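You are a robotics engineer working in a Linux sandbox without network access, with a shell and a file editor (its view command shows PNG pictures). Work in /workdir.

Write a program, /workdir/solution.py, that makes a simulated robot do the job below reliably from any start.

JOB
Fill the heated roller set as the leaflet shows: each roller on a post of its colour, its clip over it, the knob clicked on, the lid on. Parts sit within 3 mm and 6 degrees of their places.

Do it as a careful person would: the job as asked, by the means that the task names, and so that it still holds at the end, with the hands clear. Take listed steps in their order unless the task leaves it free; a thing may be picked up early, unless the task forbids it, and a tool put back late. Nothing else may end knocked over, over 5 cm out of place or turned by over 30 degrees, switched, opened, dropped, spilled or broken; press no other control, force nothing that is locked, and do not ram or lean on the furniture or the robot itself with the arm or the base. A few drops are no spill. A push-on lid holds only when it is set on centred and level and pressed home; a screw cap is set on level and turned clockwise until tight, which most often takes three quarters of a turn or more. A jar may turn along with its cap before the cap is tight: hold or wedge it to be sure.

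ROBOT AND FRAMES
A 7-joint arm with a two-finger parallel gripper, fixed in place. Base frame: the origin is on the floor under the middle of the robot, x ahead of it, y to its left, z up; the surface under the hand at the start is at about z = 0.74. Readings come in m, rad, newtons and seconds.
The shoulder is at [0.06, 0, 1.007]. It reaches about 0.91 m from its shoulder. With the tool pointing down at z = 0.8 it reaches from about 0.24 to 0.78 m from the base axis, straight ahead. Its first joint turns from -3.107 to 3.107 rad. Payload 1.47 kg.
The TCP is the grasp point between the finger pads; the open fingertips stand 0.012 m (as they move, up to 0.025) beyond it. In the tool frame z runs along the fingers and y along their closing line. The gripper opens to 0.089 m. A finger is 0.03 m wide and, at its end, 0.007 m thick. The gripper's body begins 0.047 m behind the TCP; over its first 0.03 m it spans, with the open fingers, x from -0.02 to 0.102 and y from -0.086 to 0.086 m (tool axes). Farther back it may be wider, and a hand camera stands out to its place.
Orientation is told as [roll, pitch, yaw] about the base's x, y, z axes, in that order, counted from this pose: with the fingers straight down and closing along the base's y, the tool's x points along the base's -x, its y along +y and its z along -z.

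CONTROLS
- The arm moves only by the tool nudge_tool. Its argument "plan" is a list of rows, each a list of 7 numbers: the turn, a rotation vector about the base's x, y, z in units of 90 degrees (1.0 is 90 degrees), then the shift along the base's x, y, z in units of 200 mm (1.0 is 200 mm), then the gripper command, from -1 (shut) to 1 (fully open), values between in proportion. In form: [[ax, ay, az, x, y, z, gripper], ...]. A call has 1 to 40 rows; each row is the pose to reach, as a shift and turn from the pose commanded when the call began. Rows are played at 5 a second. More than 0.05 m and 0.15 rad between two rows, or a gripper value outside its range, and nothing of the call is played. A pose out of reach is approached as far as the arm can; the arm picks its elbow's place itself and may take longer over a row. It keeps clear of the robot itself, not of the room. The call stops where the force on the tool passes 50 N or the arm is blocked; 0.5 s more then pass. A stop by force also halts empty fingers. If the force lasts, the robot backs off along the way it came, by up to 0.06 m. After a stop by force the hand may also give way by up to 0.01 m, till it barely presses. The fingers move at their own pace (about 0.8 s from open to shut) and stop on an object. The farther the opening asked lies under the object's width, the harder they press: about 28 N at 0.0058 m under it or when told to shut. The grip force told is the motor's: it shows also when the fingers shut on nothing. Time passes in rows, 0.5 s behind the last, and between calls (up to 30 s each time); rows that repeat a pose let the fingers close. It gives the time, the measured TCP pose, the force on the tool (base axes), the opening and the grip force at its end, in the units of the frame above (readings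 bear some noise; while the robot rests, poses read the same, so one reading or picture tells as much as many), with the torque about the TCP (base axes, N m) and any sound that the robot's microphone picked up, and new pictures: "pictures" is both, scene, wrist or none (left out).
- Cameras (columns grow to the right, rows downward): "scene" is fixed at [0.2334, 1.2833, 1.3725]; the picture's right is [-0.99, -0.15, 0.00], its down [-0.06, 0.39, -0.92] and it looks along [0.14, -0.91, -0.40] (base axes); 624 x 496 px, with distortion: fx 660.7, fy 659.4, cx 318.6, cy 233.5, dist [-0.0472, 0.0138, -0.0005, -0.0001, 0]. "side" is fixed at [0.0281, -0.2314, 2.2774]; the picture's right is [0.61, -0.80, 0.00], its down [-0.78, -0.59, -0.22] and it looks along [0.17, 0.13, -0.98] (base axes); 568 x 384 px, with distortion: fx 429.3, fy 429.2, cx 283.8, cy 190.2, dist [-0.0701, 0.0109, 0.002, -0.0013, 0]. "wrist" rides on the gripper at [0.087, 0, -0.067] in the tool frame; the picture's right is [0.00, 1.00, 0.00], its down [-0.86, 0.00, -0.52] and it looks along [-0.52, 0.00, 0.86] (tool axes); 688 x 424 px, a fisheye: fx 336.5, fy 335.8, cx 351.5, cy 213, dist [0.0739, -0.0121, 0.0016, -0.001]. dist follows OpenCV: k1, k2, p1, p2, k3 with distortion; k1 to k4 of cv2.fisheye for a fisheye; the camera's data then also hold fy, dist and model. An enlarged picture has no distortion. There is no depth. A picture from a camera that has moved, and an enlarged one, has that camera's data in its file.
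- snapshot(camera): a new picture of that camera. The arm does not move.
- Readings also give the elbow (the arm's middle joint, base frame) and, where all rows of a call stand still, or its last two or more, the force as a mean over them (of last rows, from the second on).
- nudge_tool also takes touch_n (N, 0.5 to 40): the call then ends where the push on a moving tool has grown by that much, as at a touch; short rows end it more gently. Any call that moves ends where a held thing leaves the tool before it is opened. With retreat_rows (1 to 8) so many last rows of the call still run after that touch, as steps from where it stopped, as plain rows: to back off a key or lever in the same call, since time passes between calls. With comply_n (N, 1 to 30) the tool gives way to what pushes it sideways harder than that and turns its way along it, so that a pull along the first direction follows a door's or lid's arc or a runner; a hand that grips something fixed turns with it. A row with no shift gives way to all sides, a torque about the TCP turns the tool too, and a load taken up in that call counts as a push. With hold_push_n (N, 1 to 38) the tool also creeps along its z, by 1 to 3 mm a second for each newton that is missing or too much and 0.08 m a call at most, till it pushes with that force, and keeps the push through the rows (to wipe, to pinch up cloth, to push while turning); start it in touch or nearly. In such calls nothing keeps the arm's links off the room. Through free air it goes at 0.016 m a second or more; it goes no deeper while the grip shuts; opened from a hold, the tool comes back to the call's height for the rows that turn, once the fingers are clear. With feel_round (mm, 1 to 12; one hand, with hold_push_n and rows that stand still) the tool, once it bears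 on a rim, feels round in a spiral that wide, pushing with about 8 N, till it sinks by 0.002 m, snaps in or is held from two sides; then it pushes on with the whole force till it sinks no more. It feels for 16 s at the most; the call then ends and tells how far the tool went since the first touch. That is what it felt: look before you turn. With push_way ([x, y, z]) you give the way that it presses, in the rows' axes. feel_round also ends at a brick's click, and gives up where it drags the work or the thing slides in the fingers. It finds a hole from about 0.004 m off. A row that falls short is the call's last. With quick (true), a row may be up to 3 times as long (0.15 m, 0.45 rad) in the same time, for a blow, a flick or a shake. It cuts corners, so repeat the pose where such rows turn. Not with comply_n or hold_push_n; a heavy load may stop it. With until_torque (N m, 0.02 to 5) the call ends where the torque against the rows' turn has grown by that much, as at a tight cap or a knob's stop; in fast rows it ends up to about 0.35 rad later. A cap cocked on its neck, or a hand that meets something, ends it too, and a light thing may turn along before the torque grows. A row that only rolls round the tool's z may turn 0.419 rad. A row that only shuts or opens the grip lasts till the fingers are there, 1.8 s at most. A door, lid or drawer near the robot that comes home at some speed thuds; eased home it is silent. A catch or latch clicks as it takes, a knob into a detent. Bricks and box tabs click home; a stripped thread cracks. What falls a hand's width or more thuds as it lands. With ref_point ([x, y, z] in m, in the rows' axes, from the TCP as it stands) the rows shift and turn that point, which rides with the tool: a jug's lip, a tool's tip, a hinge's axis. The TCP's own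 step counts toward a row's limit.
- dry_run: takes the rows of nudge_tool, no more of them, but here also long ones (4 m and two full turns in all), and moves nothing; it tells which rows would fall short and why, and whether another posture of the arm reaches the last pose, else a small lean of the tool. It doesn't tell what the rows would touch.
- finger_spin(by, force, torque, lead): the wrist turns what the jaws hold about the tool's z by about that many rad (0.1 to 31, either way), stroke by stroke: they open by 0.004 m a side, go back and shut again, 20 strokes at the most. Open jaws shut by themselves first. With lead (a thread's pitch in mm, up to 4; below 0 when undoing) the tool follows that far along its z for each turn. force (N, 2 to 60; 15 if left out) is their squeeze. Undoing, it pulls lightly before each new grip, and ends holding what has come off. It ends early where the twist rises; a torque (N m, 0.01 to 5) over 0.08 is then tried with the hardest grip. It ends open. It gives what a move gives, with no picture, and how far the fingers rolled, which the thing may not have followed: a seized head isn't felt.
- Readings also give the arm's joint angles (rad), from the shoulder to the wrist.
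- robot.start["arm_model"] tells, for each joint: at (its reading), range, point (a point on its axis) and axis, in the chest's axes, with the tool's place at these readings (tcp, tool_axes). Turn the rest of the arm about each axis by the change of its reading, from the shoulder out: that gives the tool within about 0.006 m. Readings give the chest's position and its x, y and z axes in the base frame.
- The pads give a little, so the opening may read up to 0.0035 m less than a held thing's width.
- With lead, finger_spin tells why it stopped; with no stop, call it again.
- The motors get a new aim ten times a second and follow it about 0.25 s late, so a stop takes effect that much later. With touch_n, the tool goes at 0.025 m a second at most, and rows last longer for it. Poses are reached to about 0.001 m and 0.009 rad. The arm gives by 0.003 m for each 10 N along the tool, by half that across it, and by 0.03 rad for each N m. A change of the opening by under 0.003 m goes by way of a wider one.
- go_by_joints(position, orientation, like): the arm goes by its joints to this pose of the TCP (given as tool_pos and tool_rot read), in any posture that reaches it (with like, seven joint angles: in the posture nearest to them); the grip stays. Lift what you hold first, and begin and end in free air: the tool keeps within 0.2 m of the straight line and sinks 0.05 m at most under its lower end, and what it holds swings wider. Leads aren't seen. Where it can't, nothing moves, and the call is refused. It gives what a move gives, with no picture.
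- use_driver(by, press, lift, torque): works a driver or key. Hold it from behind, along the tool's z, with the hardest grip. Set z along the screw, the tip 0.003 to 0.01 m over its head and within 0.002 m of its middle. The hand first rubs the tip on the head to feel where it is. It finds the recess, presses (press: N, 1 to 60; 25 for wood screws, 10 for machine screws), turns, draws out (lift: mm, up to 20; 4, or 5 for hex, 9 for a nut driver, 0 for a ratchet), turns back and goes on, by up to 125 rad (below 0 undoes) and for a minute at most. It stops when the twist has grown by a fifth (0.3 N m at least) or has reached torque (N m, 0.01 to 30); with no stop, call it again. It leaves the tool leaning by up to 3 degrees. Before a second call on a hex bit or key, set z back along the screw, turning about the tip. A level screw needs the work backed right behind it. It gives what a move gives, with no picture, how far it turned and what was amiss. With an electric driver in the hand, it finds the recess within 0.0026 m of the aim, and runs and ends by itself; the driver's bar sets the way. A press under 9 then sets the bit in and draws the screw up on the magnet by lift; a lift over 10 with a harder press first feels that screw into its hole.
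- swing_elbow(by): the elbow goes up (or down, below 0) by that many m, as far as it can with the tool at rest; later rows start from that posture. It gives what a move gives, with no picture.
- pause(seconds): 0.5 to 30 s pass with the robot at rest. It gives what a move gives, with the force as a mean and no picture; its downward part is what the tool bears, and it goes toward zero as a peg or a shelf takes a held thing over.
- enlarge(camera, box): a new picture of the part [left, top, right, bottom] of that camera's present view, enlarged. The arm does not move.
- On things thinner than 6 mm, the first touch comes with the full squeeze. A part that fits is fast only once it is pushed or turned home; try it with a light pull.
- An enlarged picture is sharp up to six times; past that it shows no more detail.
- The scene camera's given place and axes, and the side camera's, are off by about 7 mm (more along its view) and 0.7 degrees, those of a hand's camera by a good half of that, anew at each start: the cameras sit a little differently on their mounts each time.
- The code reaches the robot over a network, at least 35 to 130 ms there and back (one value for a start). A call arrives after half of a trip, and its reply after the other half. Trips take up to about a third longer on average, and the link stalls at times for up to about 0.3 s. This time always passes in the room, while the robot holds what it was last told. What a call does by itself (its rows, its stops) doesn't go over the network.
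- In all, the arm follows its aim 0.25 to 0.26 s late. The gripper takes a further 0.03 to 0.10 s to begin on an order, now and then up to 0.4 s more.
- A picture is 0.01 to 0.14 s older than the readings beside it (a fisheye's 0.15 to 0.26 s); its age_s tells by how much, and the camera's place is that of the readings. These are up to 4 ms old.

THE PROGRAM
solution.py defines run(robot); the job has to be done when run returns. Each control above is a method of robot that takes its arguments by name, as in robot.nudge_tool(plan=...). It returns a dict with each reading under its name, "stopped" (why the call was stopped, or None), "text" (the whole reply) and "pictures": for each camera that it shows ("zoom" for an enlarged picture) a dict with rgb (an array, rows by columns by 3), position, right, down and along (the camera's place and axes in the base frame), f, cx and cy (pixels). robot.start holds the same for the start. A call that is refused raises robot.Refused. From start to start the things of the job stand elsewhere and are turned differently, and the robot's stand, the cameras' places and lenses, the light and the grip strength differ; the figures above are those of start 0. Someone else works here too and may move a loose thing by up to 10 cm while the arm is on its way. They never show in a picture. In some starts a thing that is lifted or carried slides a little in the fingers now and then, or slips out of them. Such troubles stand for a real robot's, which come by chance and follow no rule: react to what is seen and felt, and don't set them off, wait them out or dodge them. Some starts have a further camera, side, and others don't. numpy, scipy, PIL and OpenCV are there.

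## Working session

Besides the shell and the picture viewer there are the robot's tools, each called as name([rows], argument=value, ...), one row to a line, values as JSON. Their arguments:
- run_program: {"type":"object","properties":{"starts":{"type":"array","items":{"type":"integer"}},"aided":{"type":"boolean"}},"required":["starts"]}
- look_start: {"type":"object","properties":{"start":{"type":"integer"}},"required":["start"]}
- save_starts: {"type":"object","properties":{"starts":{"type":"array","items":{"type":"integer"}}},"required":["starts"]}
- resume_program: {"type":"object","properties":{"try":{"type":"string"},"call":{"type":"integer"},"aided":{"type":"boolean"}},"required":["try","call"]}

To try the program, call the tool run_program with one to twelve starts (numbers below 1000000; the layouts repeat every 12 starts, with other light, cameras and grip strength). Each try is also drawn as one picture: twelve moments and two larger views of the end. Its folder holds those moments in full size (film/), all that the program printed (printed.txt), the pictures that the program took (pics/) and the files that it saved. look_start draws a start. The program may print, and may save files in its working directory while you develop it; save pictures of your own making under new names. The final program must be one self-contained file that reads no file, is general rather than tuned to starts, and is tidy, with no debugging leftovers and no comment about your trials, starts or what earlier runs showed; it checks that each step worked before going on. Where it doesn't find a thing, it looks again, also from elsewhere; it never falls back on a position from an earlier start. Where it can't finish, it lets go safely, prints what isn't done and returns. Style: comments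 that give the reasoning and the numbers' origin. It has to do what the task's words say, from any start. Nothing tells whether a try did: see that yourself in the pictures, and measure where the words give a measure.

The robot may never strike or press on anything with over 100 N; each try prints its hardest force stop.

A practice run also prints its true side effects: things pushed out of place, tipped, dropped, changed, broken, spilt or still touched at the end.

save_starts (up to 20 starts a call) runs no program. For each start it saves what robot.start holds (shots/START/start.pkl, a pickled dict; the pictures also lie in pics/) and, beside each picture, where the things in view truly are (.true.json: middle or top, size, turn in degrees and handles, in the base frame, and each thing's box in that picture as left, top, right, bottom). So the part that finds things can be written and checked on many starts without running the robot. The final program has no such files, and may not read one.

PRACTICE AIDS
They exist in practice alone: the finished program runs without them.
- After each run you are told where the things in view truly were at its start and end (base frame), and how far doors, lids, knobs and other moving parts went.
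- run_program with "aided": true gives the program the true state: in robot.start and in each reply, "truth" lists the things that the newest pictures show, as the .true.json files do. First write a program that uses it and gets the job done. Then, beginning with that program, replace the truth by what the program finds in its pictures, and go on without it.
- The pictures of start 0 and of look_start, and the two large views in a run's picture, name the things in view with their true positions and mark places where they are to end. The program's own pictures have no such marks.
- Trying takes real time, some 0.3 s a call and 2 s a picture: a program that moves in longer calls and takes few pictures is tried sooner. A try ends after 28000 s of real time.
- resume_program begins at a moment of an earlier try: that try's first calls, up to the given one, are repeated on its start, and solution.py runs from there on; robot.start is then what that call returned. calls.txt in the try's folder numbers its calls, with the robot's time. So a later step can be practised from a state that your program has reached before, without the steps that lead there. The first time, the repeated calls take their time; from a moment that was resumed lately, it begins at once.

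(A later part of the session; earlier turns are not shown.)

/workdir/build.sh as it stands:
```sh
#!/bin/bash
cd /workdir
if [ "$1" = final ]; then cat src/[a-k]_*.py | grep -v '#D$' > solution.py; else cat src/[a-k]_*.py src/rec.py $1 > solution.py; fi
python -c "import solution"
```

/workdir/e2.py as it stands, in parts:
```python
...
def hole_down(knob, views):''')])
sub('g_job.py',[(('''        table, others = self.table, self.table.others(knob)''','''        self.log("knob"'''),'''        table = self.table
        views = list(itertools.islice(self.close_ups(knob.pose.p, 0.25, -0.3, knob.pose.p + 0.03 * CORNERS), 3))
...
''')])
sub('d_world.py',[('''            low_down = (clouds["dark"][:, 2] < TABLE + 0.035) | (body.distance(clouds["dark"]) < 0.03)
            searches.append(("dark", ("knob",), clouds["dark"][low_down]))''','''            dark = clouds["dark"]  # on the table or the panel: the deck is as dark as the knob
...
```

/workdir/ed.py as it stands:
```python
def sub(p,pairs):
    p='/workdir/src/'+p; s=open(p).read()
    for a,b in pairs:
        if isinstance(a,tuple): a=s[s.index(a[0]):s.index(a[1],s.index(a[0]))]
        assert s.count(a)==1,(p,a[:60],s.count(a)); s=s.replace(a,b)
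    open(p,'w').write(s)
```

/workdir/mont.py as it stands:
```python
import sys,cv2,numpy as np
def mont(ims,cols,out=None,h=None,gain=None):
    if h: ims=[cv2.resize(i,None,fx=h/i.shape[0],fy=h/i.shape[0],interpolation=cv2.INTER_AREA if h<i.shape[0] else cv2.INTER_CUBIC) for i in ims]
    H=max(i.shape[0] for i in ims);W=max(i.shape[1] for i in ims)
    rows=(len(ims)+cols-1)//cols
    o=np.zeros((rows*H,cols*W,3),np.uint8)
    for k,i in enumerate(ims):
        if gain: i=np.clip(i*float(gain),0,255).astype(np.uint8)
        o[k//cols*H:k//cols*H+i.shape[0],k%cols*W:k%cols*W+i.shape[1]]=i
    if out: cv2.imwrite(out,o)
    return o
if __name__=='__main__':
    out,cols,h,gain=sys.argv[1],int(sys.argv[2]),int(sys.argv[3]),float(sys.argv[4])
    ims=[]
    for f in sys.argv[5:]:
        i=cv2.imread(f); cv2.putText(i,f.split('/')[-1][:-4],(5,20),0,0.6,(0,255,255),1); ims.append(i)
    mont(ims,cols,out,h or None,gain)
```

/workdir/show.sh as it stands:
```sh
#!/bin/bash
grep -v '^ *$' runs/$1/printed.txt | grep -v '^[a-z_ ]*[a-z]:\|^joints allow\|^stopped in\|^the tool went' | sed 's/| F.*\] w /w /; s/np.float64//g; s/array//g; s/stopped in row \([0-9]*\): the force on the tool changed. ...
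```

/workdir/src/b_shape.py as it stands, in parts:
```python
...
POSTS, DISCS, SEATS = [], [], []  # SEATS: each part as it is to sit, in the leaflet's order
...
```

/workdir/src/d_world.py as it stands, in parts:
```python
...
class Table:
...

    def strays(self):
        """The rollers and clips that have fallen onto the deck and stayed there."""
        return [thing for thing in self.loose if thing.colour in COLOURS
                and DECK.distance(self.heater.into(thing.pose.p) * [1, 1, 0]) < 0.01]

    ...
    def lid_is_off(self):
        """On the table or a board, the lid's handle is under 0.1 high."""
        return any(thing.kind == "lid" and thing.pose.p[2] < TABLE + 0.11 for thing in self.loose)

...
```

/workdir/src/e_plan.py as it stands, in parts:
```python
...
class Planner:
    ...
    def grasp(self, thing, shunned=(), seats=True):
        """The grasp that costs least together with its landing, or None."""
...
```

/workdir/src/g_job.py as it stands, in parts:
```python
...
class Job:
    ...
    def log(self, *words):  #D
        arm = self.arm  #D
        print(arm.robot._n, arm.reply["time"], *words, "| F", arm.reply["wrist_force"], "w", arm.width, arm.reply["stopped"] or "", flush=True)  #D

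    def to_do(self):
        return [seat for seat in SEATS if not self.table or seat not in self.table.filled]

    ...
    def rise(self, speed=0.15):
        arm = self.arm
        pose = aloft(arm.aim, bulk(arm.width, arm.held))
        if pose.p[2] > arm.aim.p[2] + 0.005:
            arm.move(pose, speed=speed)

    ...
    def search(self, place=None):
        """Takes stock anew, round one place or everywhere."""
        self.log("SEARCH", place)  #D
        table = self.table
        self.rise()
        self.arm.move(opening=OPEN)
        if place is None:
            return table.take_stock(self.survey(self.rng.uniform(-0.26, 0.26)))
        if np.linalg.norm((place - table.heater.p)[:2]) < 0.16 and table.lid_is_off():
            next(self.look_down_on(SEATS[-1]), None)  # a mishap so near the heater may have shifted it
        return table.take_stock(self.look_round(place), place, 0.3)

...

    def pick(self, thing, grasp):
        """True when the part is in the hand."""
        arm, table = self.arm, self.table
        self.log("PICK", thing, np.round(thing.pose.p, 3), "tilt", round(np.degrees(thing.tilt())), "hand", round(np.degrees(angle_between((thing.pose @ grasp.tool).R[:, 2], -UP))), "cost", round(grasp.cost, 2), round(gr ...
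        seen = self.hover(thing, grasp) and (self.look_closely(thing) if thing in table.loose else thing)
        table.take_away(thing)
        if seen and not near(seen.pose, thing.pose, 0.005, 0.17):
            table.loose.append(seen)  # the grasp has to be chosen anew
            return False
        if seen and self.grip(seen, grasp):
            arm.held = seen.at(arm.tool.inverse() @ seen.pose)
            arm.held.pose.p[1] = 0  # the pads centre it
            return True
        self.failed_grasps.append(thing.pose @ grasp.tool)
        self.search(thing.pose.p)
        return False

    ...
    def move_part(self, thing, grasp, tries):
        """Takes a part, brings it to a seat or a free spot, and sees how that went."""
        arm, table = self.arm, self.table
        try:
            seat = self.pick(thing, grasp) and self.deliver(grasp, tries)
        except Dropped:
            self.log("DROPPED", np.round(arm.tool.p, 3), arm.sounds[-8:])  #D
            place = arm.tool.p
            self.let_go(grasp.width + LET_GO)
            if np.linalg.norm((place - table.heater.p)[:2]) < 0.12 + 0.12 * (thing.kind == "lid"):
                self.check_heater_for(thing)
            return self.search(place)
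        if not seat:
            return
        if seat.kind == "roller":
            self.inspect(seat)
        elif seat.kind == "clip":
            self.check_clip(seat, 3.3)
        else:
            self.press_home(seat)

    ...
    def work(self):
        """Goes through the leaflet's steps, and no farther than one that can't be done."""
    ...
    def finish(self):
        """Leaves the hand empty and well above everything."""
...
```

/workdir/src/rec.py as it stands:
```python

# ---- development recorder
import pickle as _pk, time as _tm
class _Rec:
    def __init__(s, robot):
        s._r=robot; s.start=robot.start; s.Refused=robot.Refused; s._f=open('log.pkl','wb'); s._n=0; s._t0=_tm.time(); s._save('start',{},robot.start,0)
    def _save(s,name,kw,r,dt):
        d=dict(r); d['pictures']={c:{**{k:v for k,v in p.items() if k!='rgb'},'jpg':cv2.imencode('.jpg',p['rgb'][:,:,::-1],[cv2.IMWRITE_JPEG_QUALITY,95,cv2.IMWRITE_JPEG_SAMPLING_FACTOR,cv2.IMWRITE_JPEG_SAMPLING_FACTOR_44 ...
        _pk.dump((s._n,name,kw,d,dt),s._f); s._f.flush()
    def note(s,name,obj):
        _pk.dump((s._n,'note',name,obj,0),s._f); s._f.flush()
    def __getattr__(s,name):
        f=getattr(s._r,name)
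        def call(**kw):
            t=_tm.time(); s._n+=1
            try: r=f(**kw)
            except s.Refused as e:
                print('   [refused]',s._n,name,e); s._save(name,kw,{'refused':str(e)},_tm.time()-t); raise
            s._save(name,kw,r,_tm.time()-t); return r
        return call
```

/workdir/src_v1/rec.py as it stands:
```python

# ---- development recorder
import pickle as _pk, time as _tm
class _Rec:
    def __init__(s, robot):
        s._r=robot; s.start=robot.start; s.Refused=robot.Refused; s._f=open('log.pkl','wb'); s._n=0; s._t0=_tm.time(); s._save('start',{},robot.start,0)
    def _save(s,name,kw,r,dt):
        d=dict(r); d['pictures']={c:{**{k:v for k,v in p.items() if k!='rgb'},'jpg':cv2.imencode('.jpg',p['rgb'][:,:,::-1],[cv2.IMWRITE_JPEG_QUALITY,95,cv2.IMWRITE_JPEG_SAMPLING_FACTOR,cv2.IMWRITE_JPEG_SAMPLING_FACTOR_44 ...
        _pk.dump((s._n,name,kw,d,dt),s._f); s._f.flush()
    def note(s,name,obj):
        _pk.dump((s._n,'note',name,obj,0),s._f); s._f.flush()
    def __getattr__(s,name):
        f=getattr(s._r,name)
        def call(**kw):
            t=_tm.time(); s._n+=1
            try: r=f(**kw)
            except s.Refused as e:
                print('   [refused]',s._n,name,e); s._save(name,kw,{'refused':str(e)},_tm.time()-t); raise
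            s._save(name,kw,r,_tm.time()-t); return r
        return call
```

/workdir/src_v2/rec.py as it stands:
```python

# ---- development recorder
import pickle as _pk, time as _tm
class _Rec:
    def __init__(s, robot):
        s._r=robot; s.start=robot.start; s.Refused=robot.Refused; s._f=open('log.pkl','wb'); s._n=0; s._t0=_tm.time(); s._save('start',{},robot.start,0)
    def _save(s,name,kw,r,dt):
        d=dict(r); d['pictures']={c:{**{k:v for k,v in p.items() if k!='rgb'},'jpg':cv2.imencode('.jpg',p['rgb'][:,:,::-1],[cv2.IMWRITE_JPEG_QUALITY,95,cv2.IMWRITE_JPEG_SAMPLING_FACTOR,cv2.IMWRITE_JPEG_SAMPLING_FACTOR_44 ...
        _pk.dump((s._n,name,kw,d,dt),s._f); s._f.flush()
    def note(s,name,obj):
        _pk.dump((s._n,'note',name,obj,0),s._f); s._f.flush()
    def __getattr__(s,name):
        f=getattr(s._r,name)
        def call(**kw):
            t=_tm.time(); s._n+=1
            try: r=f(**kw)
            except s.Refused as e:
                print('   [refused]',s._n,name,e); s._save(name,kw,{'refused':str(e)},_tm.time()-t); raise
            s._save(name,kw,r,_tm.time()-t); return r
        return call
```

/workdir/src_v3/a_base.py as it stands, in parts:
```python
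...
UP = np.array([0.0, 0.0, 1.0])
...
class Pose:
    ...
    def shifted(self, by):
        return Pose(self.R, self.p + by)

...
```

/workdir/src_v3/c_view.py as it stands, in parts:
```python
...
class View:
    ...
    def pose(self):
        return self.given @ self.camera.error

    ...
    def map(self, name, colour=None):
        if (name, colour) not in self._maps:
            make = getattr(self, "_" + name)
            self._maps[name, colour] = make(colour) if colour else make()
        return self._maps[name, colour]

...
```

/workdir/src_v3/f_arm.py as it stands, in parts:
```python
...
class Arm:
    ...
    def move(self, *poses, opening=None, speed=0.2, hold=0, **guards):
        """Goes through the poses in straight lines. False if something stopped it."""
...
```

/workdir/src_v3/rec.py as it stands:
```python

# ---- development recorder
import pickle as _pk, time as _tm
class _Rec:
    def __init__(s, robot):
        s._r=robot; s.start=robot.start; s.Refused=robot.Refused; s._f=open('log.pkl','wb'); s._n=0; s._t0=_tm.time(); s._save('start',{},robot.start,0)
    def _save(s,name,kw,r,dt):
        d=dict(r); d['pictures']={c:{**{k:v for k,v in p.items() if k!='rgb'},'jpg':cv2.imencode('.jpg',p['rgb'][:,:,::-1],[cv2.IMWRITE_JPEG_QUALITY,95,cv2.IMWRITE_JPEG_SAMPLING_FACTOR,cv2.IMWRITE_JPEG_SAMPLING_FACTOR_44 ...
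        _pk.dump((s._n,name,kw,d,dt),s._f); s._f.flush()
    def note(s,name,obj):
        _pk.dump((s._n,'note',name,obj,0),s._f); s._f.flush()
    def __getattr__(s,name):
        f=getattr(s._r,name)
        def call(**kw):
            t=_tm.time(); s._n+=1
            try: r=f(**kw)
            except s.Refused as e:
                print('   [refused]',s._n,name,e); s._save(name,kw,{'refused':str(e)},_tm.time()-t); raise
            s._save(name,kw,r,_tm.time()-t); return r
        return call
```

```bash
cd /workdir && sed -n '/^def find_fallen_lid/,/^def \|^# --/p' src/c_view.py; sed -n '/^def recognise/,/^def /p' src/c_view.py;  sed -n '/^def occupied/,/^def /p' src/c_view.py
```

```text
def find_fallen_lid(views, heater, rng):
    """The lid as it lies on the heater or leans on it, or None. The handle tells its place, but only
    the box's edges tell how far it is rolled."""
    handle, guesses = Thing("lid", "handle", SHAPES["lid", "dark"], Pose()), []
    grid = (heater.p + lattice([-0.22, -0.22, 0.05], [0.22, 0.22, 0.16], 0.006)).reshape(-1, 3)
    votes = [sample(cv2.blur(np.float32(view.map("mask", "handle") * view.map("clear")), (7, 7)), pixels) * view.shows(pixels)
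             for view in views for pixels in [view.project(grid)]]
    places = grid[np.argsort(-sum(votes))[:400]]
    while len(places) and len(guesses) < 10:
        close = np.linalg.norm(places - places[0], axis=1) < 0.03
        evidence = Evidence(views, "handle", places[close].mean(0), 0.06, count=40)
        R = Rotation.from_euler("zxy", rng.normal(size=(400, 3)) * [3, 0.2, 0.2]).as_matrix()
        pose, _ = evidence.climb(handle.shape, R, rng.choice(places[close], 400), [0.004] * 3 + [0.12] * 3 + [0], rng, 15)
        pose, _ = refine(pose, [handle], views, (0.004, 0.002))
        guesses.append((sum(len(find_outline(handle.at(pose), view, 0.001)[0]) for view in views), pose))
        places = places[~close]
    _, pose = max(guesses, key=lambda guess: guess[0])
    pose, support = max((refine(pose.nudged([0, 0, 0, roll, 0, 0]), handle.whole(), views, (0.008, 0.004, 0.002, 0.0015))
                         for roll in np.arange(-4, 5) * 0.08), key=lambda fit: fit[1])
    print("   fallen lid", [g[0] for g in guesses], round(support, 2), np.round(pose.p * 1e3, 1), np.round(pose.R[:, 2], 2))  #D
    return SEATS[-1].at(pose) if support > 0.4 else None


GRIP_SLACK = np.array([0.006, 0.001, 0.006, 0.004, 0.1, 0.1])  # the pads fix y, and the turn about x


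def locate_in_hand(held, view, others, rng):
def recognise(views, colour, kinds, place, others, rng):
    """The best of all ways that one of these kinds of part could stand, lie or lean near a place."""
    evidence = Evidence(views, colour, place, 0.03 if kinds == ("knob",) else 0.052, others)
    guesses = []
    for kind in kinds:
        shape = SHAPES[kind, colour]
        for tilt, wobble in [(0.0, 0.0)] if kind == "lid" else [(0.0, 0.0), (0.7, 0.25), (np.pi / 2, 0.06)]:
            angles = rng.uniform(-np.pi, np.pi, (160, 3))
            angles[:, 1] = tilt
            R = Rotation.from_euler("ZYZ", angles).as_matrix()
            p = place + rng.normal(size=(160, 3)) * 0.006
            spread = np.array([0.004, 0.004, 0.004, wobble, wobble, 0.2, 0.5 * (kind == "clip")])
            pose, gain = evidence.climb(shape, R, p, spread, rng)
            guesses.append((gain, Thing(kind, colour, shape, pose)))
    top = max(gain for gain, _ in guesses)
    return max((settle(thing, views, others) for gain, thing in guesses if gain >= top - 0.25 * abs(top)),
               key=lambda thing: thing.match)


def best_views(views, place, count=5):
def occupied(views, colours, grid, known):
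    """For each colour, the grid points where nearly all the views that could tell show it. A view
    can't tell behind a known thing of that colour, nor, for low points, behind the heater."""
    votes, voters = np.zeros((2, len(colours), len(grid)), np.uint8)
    for view in views:
        pixels = np.concatenate([np.round(view.project(part)).astype(np.int32) for part in np.array_split(grid, 40)])
        inside = np.flatnonzero(view.shows(pixels, past_fingers=False))
        columns, rows = pixels[inside].T
        screened = view.covered_by([t.cloud() for t in known if t.kind == "body"])[rows, columns]
        screened &= grid[inside, 2] < TABLE + 0.04
        for i, colour in enumerate(colours):
            taken = cv2.dilate(view.covered_by([t.cloud() for t in known if t.colour == colour]), disc(2))
            solid = cv2.erode(cv2.dilate(view.map("filled", colour), disc(4)), disc(3))[rows, columns]
            tells = (view.map("known", colour) > taken)[rows, columns] & (solid >= screened)
            voters[i, inside] += tells
            votes[i, inside] += tells * solid
    return {c: grid[(votes[i] >= 2) & (votes[i] >= 0.74 * voters[i])] for i, c in enumerate(colours)}


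def explain(views, colour, kinds, points, known, rng):
```

```bash
cd /workdir && d=runs/041_start10; python mont.py v/a.png 3 450 1.2 $d/pics/{1376,1379,1382,1386}_zoom.png $d/film/11_2085s.png; for r in 039_start0 039_start1 039_start4 040_start10 040_start6 040_start7 040_start8 041_start12 041_start14 041_start15 041_start16; do echo "== $r: $(./show.sh $r 70 | sed -n '/LETTING FALL lid/,$p' | grep -E 'DROPPED|fallen|saw lid|GIVEN|done' | cut -c1-90| tr '\n' '|' | cut -c1-330)"; done
```

```text
== 039_start0: 1504 2210.5 DROPPED [ 0.593 -0.387  1.024] snapthud w 0.0286 |   saw lid [ 0.6016 -0.4044  0.8392] 0 0.68 1|done; given up ['purple roller', 'purple clip', 'pink clip', 'teal cli|
== 039_start1: 1964 3131.0 DROPPED [0.545 0.245 0.995] thudsnap w 0.028 |   fallen lid [76, 169, 76, 55, 53, 76, 43, 53, 60, 65] 0.83 [598.  20|done; given up ['pink roller', 'pink clip', 'pink roller', 'pink rolle|
== 039_start4: 1175 1684.9 DROPPED [0.51  0.326 0.993] thudsnap w 0.0822 |   fallen lid [251, 237, 104, 87, 262, 235, 99, 93, 88, 166] 0.71 [543|done; given up ['pink clip', 'pink roller']|
== 040_start10: 4277 6943.3 DROPPED [ 0.477 -0.129  0.993] thudsnap w 0.0277 |   fallen lid [267, 267, 92, 107, 69, 266, 77, 72, 267, 96] 0.68 [462.|done; given up ['purple roller', 'purple clip', 'purple clip', 'pink r|
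== 040_start6: 1400 2166.7 DROPPED [0.547 0.409 0.999] thudsnap w 0.0274 |   fallen lid [132, 132, 130, 135, 69, 74, 89, 134, 74, 83] 0.76 [573.|done; given up []|
== 040_start7: 1161 1817.5 DROPPED [0.758 0.197 1.022] snapthud w 0.0817 |   saw lid [0.7969 0.2584 0.8355] 3 0.74 1|done; given up []|
== 040_start8: 1069 1547.5 DROPPED [0.698 0.194 1.022] snapthud w 0.0277 |   saw lid [0.7017 0.2016 0.8395] 0 0.63 1|done; given up ['teal roller', 'teal clip']|
== 041_start12: 1271 1877.3 DROPPED [ 0.398 -0.087  0.994] thudsnap w 0.0276 |   fallen lid [252, 252, 252, 81, 60, 72, 56, 61, 90, 75] 0.74 [ 412.3|done; given up ['teal roller', 'teal clip']|
== 041_start14: 1151 1644.1 DROPPED [ 0.521 -0.124  0.996] thudsnap w 0.0277 |   fallen lid [254, 254, 255, 254, 47, 97, 63, 68, 53, 48] 0.77 [ 468.|done; given up ['pink clip', 'pink roller']|
== 041_start15: 3111 4963.1 DROPPED [0.558 0.308 0.996] thudsnap w 0.0279 |   fallen lid [262, 264, 260, 167, 146, 79, 80, 86, 177, 150] 0.74 [59|done; given up ['teal roller', 'teal clip']|
== 041_start16: 1393 1897.3 DROPPED [0.862 0.102 1.023] snapthud w 0.0816 |   saw lid [0.8295 0.1511 0.8393] 0 0.74 1|done; given up ['teal roller', 'pink roller', 'teal clip', 'pink clip'|
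```

View /workdir/v/a.png

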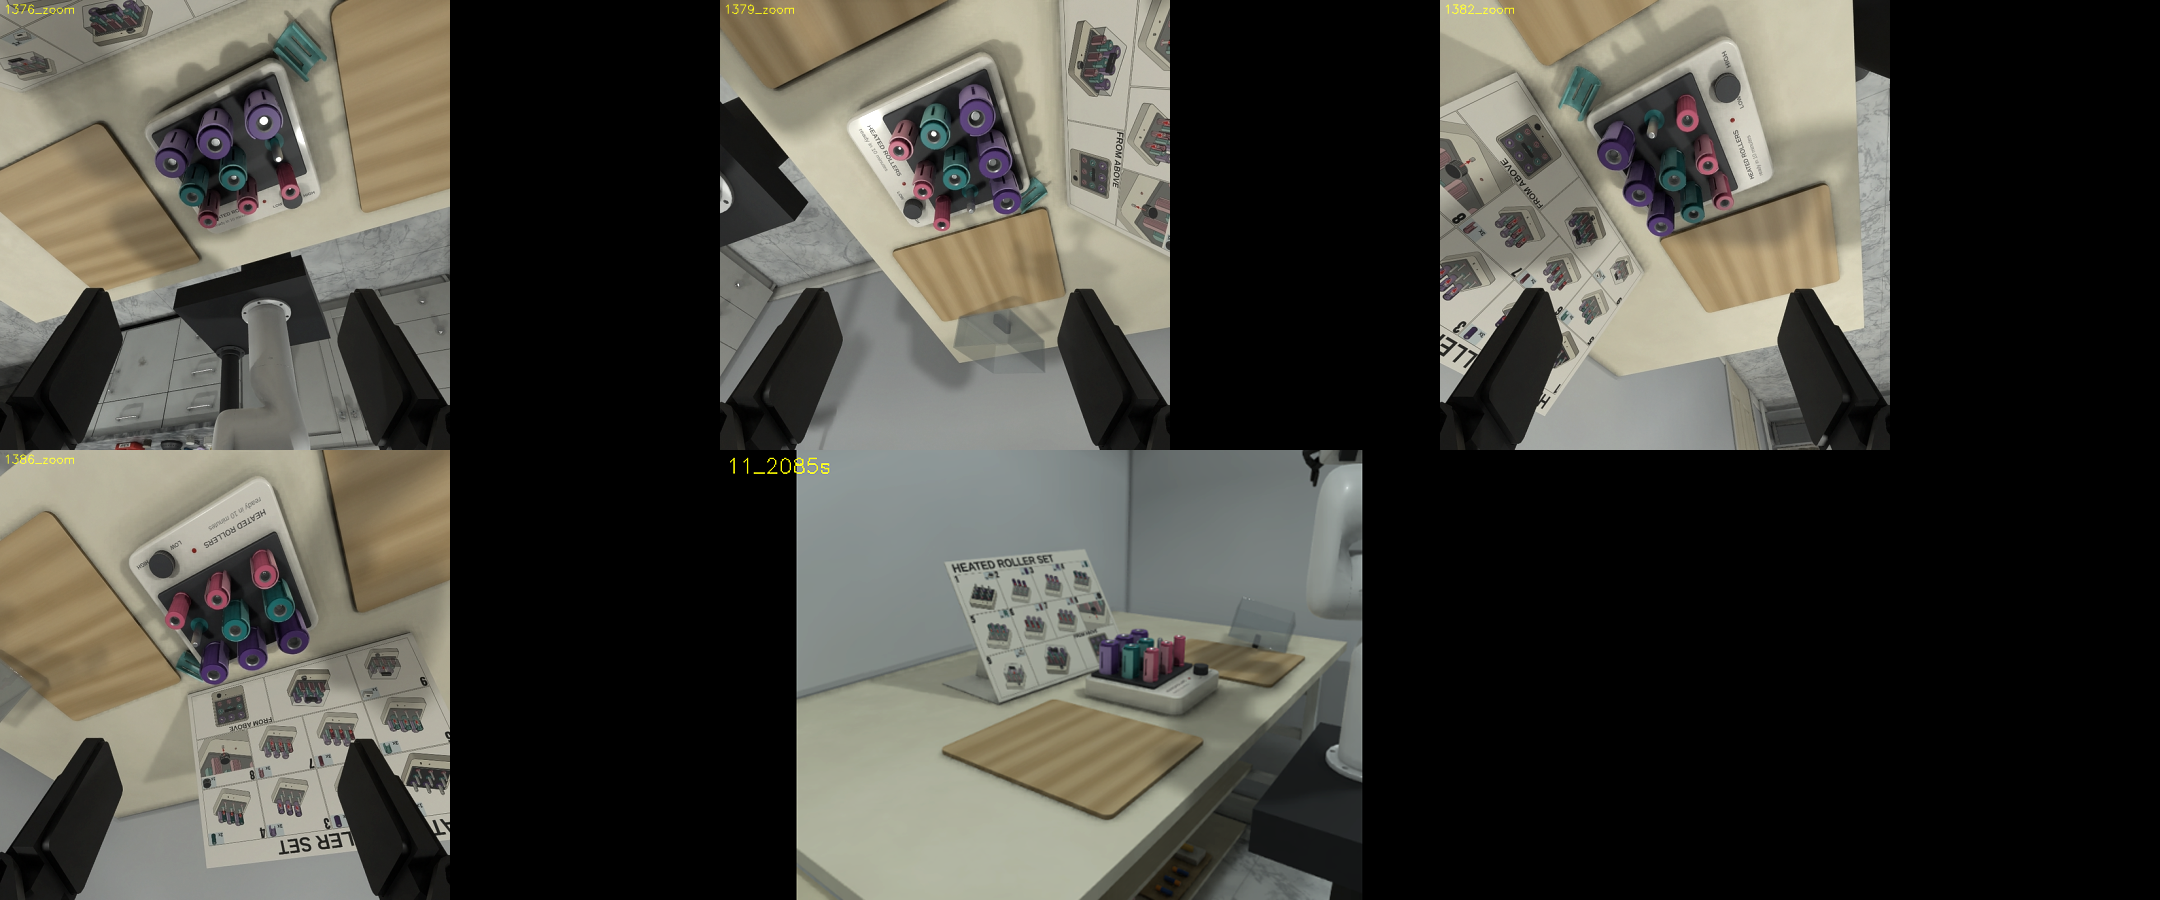

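```bash
cd /workdir && python - <<'E'
from ed import sub
sub('g_job.py',[('''    def pick(self, thing, grasp):
''','''    def comes_free(self, grasp):
        """Draws a held part up off the heater in stages, weighing it. The lid weighs 3 N and the
        heater 12, so at a pull of 5 N the fingers have caught the heater too, and let go again."""
        arm, start = self.arm, self.arm.aim
        for height in (0.006, 0.02, 0.04):
            arm.move(start.shifted(height * UP), speed=0.05, hold=3)
            self.log("weighed")  #D
            if arm.reply["wrist_force"][2] < -5:
                arm.held = None
                arm.move(start, speed=0.025)
                arm.move(opening=grasp.opening)
                return False
        return True

    def pick(self, thing, grasp):
'''),('''            arm.held.pose.p[1] = 0  # the pads centre it
            return True
''','''            arm.held.pose.p[1] = 0  # the pads centre it
            if not table.near_heater(seen.pose.p, 0.13) or self.comes_free(grasp):
                return True
'''),('''if np.linalg.norm((place - table.heater.p)[:2]) < 0.16 and table.lid_is_off():''','''if table.near_heater(place, 0.16) and table.lid_is_off():'''),
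('''if np.linalg.norm((place - table.heater.p)[:2]) < 0.12 + 0.12 * (thing.kind == "lid"):''','''if table.near_heater(place, 0.24 if thing.kind == "lid" else 0.12):''')])
sub('d_world.py',[('''    def strays(self):
''','''    def near_heater(self, place, radius):
        return np.linalg.norm((place - self.heater.p)[:2]) < radius

    def strays(self):
''')])
E
./build.sh; cat mkres.py; cat b5.py; grep -n -B1 -A3 '^ *2[4-9][0-9]\b' runs/041_start13/calls.txt | head -5; head -3 runs/041_start13/calls.txt; awk '$0 ~ /38[0-9]\.|379\./' runs/041_start13/calls.txt | head -8
```

```text
# python mkres.py RUN CALL NFILLED bodyfile : dev solution that rebuilds the job's state and runs body(job)
import sys,base64,subprocess
from t6 import *
run,call,nf,body=sys.argv[1],int(sys.argv[2]),int(sys.argv[3]),sys.argv[4]
L=logs.load(f'/workdir/runs/{run}/log.pkl'); st=dict(L[0][3]); s=int(run.split('start')[1])%12
w=dict(st['pictures']['wrist']); w.pop('jpg'); st['pictures']={'wrist':w}
N=[(n,kw,r) for n,name,kw,r,dt in L if name=='note' and n<=call+1]
cal=[r for n,k,r in N if k=='cal'][-1]; H=[r for n,k,r in N if k=='down'][-1][:2]
_,_,loose,lf,g,lp=pickle.load(open(f'/workdir/tab{s}.pkl','rb'))
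import zlib
blob=base64.b64encode(zlib.compress(pickle.dumps((st,cal,H,loose,lf,g,lp)))).decode()
open('/workdir/src/x9.py','w').write(f'''
def _job(robot):
    import base64,zlib
    st,cal,H,loose,lf,g,lp=_pk.loads(zlib.decompress(base64.b64decode("{blob}")))
    st['pictures']['wrist']['rgb']=np.zeros((424,688,3),np.uint8)
    now=robot.start
    class P:
        start=st; Refused=robot.Refused
        def __getattr__(s,n): return getattr(robot,n)
    job=Job(_Rec(P())); arm=job.arm; arm.reply=now; arm.aim=arm.tool; arm.at_rest=False
    arm.opening=0.0 if now['finger_force']>5 else now['grip_width']
    arm.camera.gain=cal[0]; arm.camera.error=Pose(cal[1],cal[2]); arm.robot.note('cal',cal[:3]+tuple(H))
    T=job.table=Table.__new__(Table); T.rng=job.rng; T.filled=SEATS[:{nf}]; T.ground=np.float32(np.kron(g,np.ones((4,4)))); T.level_places=lp
    T.leaflet=[Thing('leaflet','white',LEAFLET,Pose(*a)) for a in lf]
    T.loose=[Thing(k,c,SHAPES[k,c],Pose(R,p)) for k,c,R,p in loose if any(SHAPES[k,c] is s.shape for s in SEATS[{nf}:])]; T.move_heater(Pose(*H))
    return job
'''+open(body).read()+'''
def run(robot):
    try: body(_job(robot))
    except Exception:
        import traceback; print(traceback.format_exc())
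    print(" "*3000)
''')
subprocess.run(['./build.sh','src/x9.py'])
def body(job):
    T=job.table; T.loose=[t for t in T.loose if t.colour!='purple']
    job.rise(); job.check_heater_for(SEATS[3]); job.search(np.array([0.28,0.8,0.76]))
    job.get_to_know=lambda:None
    job.to_do=lambda:[s for s in SEATS[:6] if s not in job.table.filled]
    try: job.work()
    except Stuck as e: print('Stopped',e)
    job.finish(); print('left',list(map(str,job.to_do())))
239-239 367.4 s enlarge
240:240 369.4 s go_by_joints
241:241 370.9 s pause
242:242 371.0 s snapshot
243:243 372.7 s go_by_joints
1 1.2 s nudge_tool
2 4.3 s go_by_joints
3 5.8 s pause
250 380.1 s pause
251 380.2 s snapshot
252 386.2 s go_by_joints
253 387.7 s pause
854 1379.8 s go_by_joints
855 1381.2 s pause
856 1381.4 s snapshot
857 1383.3 s go_by_joints
```

```bash
cd /workdir && cat > b6.py <<'E'
def body(job):
    T=job.table; T.loose=[t for t in T.loose if np.linalg.norm(t.pose.p[:2]-[0.201,0.597])>0.02]
    job.rise(); job.search(np.array([0.434,0.354,0.83]))
    job.get_to_know=lambda:None
    job.to_do=lambda:[s for s in SEATS[:6] if s not in job.table.filled]
    try: job.work()
    except Stuck as e: print('Stopped',e)
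    job.finish(); print('left',list(map(str,job.to_do())))
E
export OMP_NUM_THREADS=1 OPENBLAS_NUM_THREADS=1; python mkres.py 041_start13 251 3 b6.py
```

```text
(no output)
```

resume_program(try="041_start13", call=251, aided=true)

```text
start 13: the program ran to its end; ended at 963 s after 341 calls; force stops 0; side effects: none; picture: runs/042_start13/film.png
truly, at the start (base frame, m): roller heater middle [0.432, 0.305, 0.79], turned -38.0 degrees; small heated roller middle [0.106, 0.636, 0.771], turned 128.0 degrees; small roller clip middle [0.615, 0.002, 0.776], turned 124.0 degrees; small heated roller middle [0.11, 0.454, 0.779], turned 24.0 degrees; small roller clip middle [0.549, 0.218, 0.752], turned 49.0 degrees; small heated roller middle [0.075, 0.39, 0.771], turned -108.0 degrees; small roller clip middle [0.457, -0.01, 0.768], turned 142.0 degrees; medium heated roller middle [0.229, 0.494, 0.779], turned 129.0 degrees; medium roller clip middle [0.808, -0.029, 0.755], turned -153.0 degrees; medium heated roller middle [-0.022, 0.559, 0.771], turned 84.0 degrees; medium roller clip middle [0.396, 0.078, 0.768], turned 142.0 degrees; medium heated roller middle [0.096, 0.694, 0.771], turned -66.0 degrees; medium roller clip middle [0.686, -0.139, 0.755], turned -83.0 degrees; large heated roller middle [0.345, 0.553, 0.779], turned 42.0 degrees; large roller clip middle [0.227, 0.26, 0.757], turned -132.0 degrees; large heated roller middle [0.244, 0.648, 0.779], turned 174.0 degrees
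truly, at the end (base frame, m): roller heater middle [0.443, 0.301, 0.79], turned -34.0 degrees; small heated roller middle [0.106, 0.636, 0.771], turned 128.0 degrees; small roller clip middle [0.615, 0.002, 0.776], turned 124.0 degrees; small heated roller middle [0.11, 0.454, 0.779], turned 24.0 degrees; small roller clip middle [0.549, 0.218, 0.752], turned 49.0 degrees; small heated roller middle [0.075, 0.39, 0.771], turned -108.0 degrees; small roller clip middle [0.457, -0.01, 0.768], turned 142.0 degrees; medium heated roller middle [0.229, 0.494, 0.779], turned 129.0 degrees; medium roller clip middle [0.808, -0.029, 0.755], turned -153.0 degrees; medium heated roller middle [-0.022, 0.559, 0.771], turned 84.0 degrees; medium roller clip middle [0.396, 0.078, 0.768], turned 142.0 degrees; medium heated roller middle [0.096, 0.694, 0.771], turned -66.0 degrees; medium roller clip middle [0.686, -0.139, 0.755], turned -83.0 degrees; large heated roller middle [0.431, 0.39, 0.819], turned 138.0 degrees; large roller clip middle [0.531, 0.327, 0.816], turned -33.0 degrees; large heated roller middle [0.53, 0.324, 0.819], turned 97.0 degrees
```

```bash
cd /workdir; grep -E 'PICK|weighed|shut|ROUGH|ANYHOW|DROPPED|saw|inspected|left|Stopped|Error' runs/042_start13/printed.txt | sed 's/np.float64//g' | cut -c1-135 | head -90
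```

```text
   saw purple roller [0.4298 0.3657 0.8321] 42 0.34 0
   saw purple clip [0.4308 0.3579 0.8092] 89 0.53 1
57 451.8 ROUGH 3.9 | F [-0.2, -0.4, 0.3] w 0.089 
57 451.8 PICK purple clip [0.431 0.358 0.809] tilt 89 hand 0 cost 3.89 0.052 | F [-0.2, -0.4, 0.3] w 0.089 
66 473.5 shut [-3.  -0.3 -0.9] 0.0397 | F [-3.6, -0.2, -0.1] w 0.0343 
67 475.0 weighed | F [-3.0, -0.2, -8.0] w 0.0218 
   saw purple clip [0.436  0.3538 0.8125] 88 0.68 1
92 505.9 ROUGH 5.2 | F [-0.4, 0.1, -0.2] w 0.0888 
92 505.9 PICK purple roller [0.48  0.359 0.819] tilt 0 hand 0 cost 3.17 0.052 | F [-0.4, 0.1, -0.2] w 0.0888 
97 520.7 shut [-0.1 -0.1  0.3] 0.036 | F [0.1, -0.7, -0.3] w 0.0355 
98 522.1 weighed | F [0.0, 0.7, -5.7] w 0.0355 
   saw purple roller [0.4808 0.3591 0.8223] 0 0.92 1
117 543.4 ROUGH 5.2 | F [0.9, 0.0, 0.3] w 0.0888 
117 543.4 PICK purple roller [0.481 0.359 0.822] tilt 0 hand 0 cost 3.2 0.052 | F [0.9, 0.0, 0.3] w 0.0888 
124 559.9 shut [-0.6 -0.3 -0.2] 0.036 | F [-2.9, -1.1, 0.3] w 0.0362 
125 561.4 weighed | F [-2.8, 0.3, -3.3] w 0.0362 
126 563.0 weighed | F [-3.8, 0.2, -1.2] w 0.0362 
127 564.9 weighed | F [-0.2, -0.4, -0.7] w 0.0362 
134 579.8 ROUGH 5.3 | F [0.2, -0.1, 0.1] w 0.0519 
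134 579.8 PICK purple roller [0.43  0.391 0.819] tilt 0 hand 0 cost 3.61 0.052 | F [0.2, -0.1, 0.1] w 0.0519 
139 593.6 shut [ 0.3 -0.5  0.9] 0.036 | F [0.1, -0.3, 3.2] w 0.035 
140 595.1 weighed | F [0.3, -1.2, 0.2] w 0.035 
141 596.8 weighed | F [-0.7, -0.1, 0.8] w 0.035 
142 598.6 weighed | F [0.0, -0.3, -0.4] w 0.035 
149 611.9 ROUGH 2.3 | F [0.0, -0.2, 0.5] w 0.0521 
149 611.9 PICK purple clip [0.436 0.354 0.812] tilt 88 hand 15 cost 2.33 0.054 | F [0.0, -0.2, 0.5] w 0.0521 
156 626.6 shut [-0.1  0.   0.5] 0.0424 | F [-0.4, 0.1, 1.1] w 0.0418 
157 628.1 weighed | F [0.1, -0.8, 0.0] w 0.0418 
158 629.7 weighed | F [0.4, 0.2, 0.3] w 0.0415 
159 631.6 weighed | F [0.0, -1.0, -0.6] w 0.0415 
160 632.6 ANYHOW | F [0.1, 0.4, -0.8] w 0.0415 
178 660.5 PICK purple roller [0.248 0.398 0.779] tilt 0 hand 0 cost 0.23 0.052 | F [1.0, 0.0, -0.6] w 0.0885 
185 675.5 shut [-0.4  0.1  0.4] 0.036 | F [-0.5, 0.0, -0.7] w 0.0345 
198 694.1 inspected purple roller 0.0 True | F [-0.9, -0.4, -0.3] w 0.0885 
198 694.1 PICK purple roller [0.532 0.067 0.779] tilt 0 hand 0 cost 0.25 0.052 | F [-0.9, -0.4, -0.3] w 0.0885 
205 706.2 shut [-0.2  0.5  0.4] 0.036 | F [-0.2, 0.4, 3.0] w 0.0347 
218 725.6 inspected purple roller -0.06 True | F [0.0, -0.3, 0.3] w 0.0883 
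218 725.6 PICK purple clip [0.375 0.65  0.77 ] tilt 0 hand 15 cost 1.18 0.058 | F [0.0, -0.3, 0.3] w 0.0883 
225 742.7 shut [ 0.  -0.1 -0.7] 0.0416 | F [-0.8, 0.5, -0.9] w 0.0412 
239 761.9 inspected purple clip 0.0 True | F [0.4, 1.1, -0.8] w 0.0884 
239 761.9 PICK purple clip [0.321 0.472 0.775] tilt 77 hand 62 cost 4.13 0.058 | F [0.4, 1.1, -0.8] w 0.0884 
244 773.3 PICK purple clip [0.32  0.471 0.769] tilt 90 hand 60 cost 3.75 0.058 | F [-1.1, 0.5, -0.2] w 0.0578 
252 789.6 shut [-0.5  0.6 -0.2] 0.0416 | F [-0.3, -0.9, 0.7] w 0.041 
271 820.9 inspected purple clip -0.06 True | F [0.7, -0.6, 0.5] w 0.0887 
271 820.9 PICK purple clip [0.228 0.263 0.761] tilt 89 hand 31 cost 4.31 0.058 | F [0.7, -0.6, 0.5] w 0.0887 
276 833.9 PICK purple clip [0.228 0.263 0.761] tilt 90 hand 20 cost 5.3 0.058 | F [0.8, 0.0, -0.2] w 0.0577 
284 851.5 shut [-0.2  0.1 -0.2] 0.0416 | F [0.1, 0.0, 0.2] w 0.0421 
315 918.4 inspected purple clip 0.06 False | F [-0.1, -0.3, -0.1] w 0.0888 
315 918.4 PICK purple clip [0.217 0.367 0.768] tilt 90 hand 30 cost 4.27 0.058 | F [-0.1, -0.3, -0.1] w 0.0888 
322 935.2 shut [ 0.4  0.2 -0. ] 0.0416 | F [0.4, 1.1, 0.0] w 0.0407 
340 961.6 inspected purple clip 0.06 True | F [-0.4, 0.7, 0.8] w 0.0887 
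left []
```

```bash
cd /workdir && rm -rf src_v4 && cp -r src src_v4 && ./build.sh final && cp solution.py final_v2.py && wc -l solution.py && grep -nE '#D|print\(|\.log\(|note\(|_Rec|open\(|truth|traceback' solution.py; awk 'length>125' solution.py | wc -l; python -m pyflakes solution.py 2>/dev/null; sed -n 1,40p solution.py
```

```text
2169 solution.py
605:            return np.log(self.map("smooth") + 12) @ np.array([-200, 0, 200], np.float32)
906:    grey = np.log(sample(view.map("grey"), view.project(knob.pose.out(middles + spokes))) + 12)
2167:            print("Stopped:", trouble)
2169:    print("Not done: " + ", ".join(f"{name} ({count})" for name, count in left.items()) if left else "All done.")
4
"""Fills the heated roller set in the leaflet's order: the purple rollers and their clips, the teal
ones, the pink ones, the knob, the lid. The clips' gaps face the heater's panel.

Only the hand's camera is used, since it alone gets close enough to measure to a millimetre. It surveys
the table and is calibrated on the heater; things are found by fitting their known shapes to its
pictures. Each part is then looked at from close by, gripped, looked at again in the fingers, lowered
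onto its seat by touch, and checked there. A part that slips out or isn't in its place is sought again.

Lengths are in metres and angles in radians, in the robot's base frame, unless said otherwise.
"""

import collections
import functools
import itertools

import cv2
import numpy as np
from scipy import ndimage
from scipy.spatial import cKDTree
from scipy.spatial.transform import Rotation

UP = np.array([0.0, 0.0, 1.0])
TOOL_ZERO = np.diag([-1.0, 1.0, -1.0])  # the tool's axes where tool_rot reads zero


# ---------------------------------------------------------------- geometry

def unit(v):
    v = np.asarray(v, float)
    return v / np.maximum(np.linalg.norm(v, axis=-1, keepdims=True), 1e-12)


def turn(rotvec):
    return cv2.Rodrigues(np.asarray(rotvec, float))[0]


def rotvec_of(matrix):
    return Rotation.from_matrix(matrix).as_rotvec()
```

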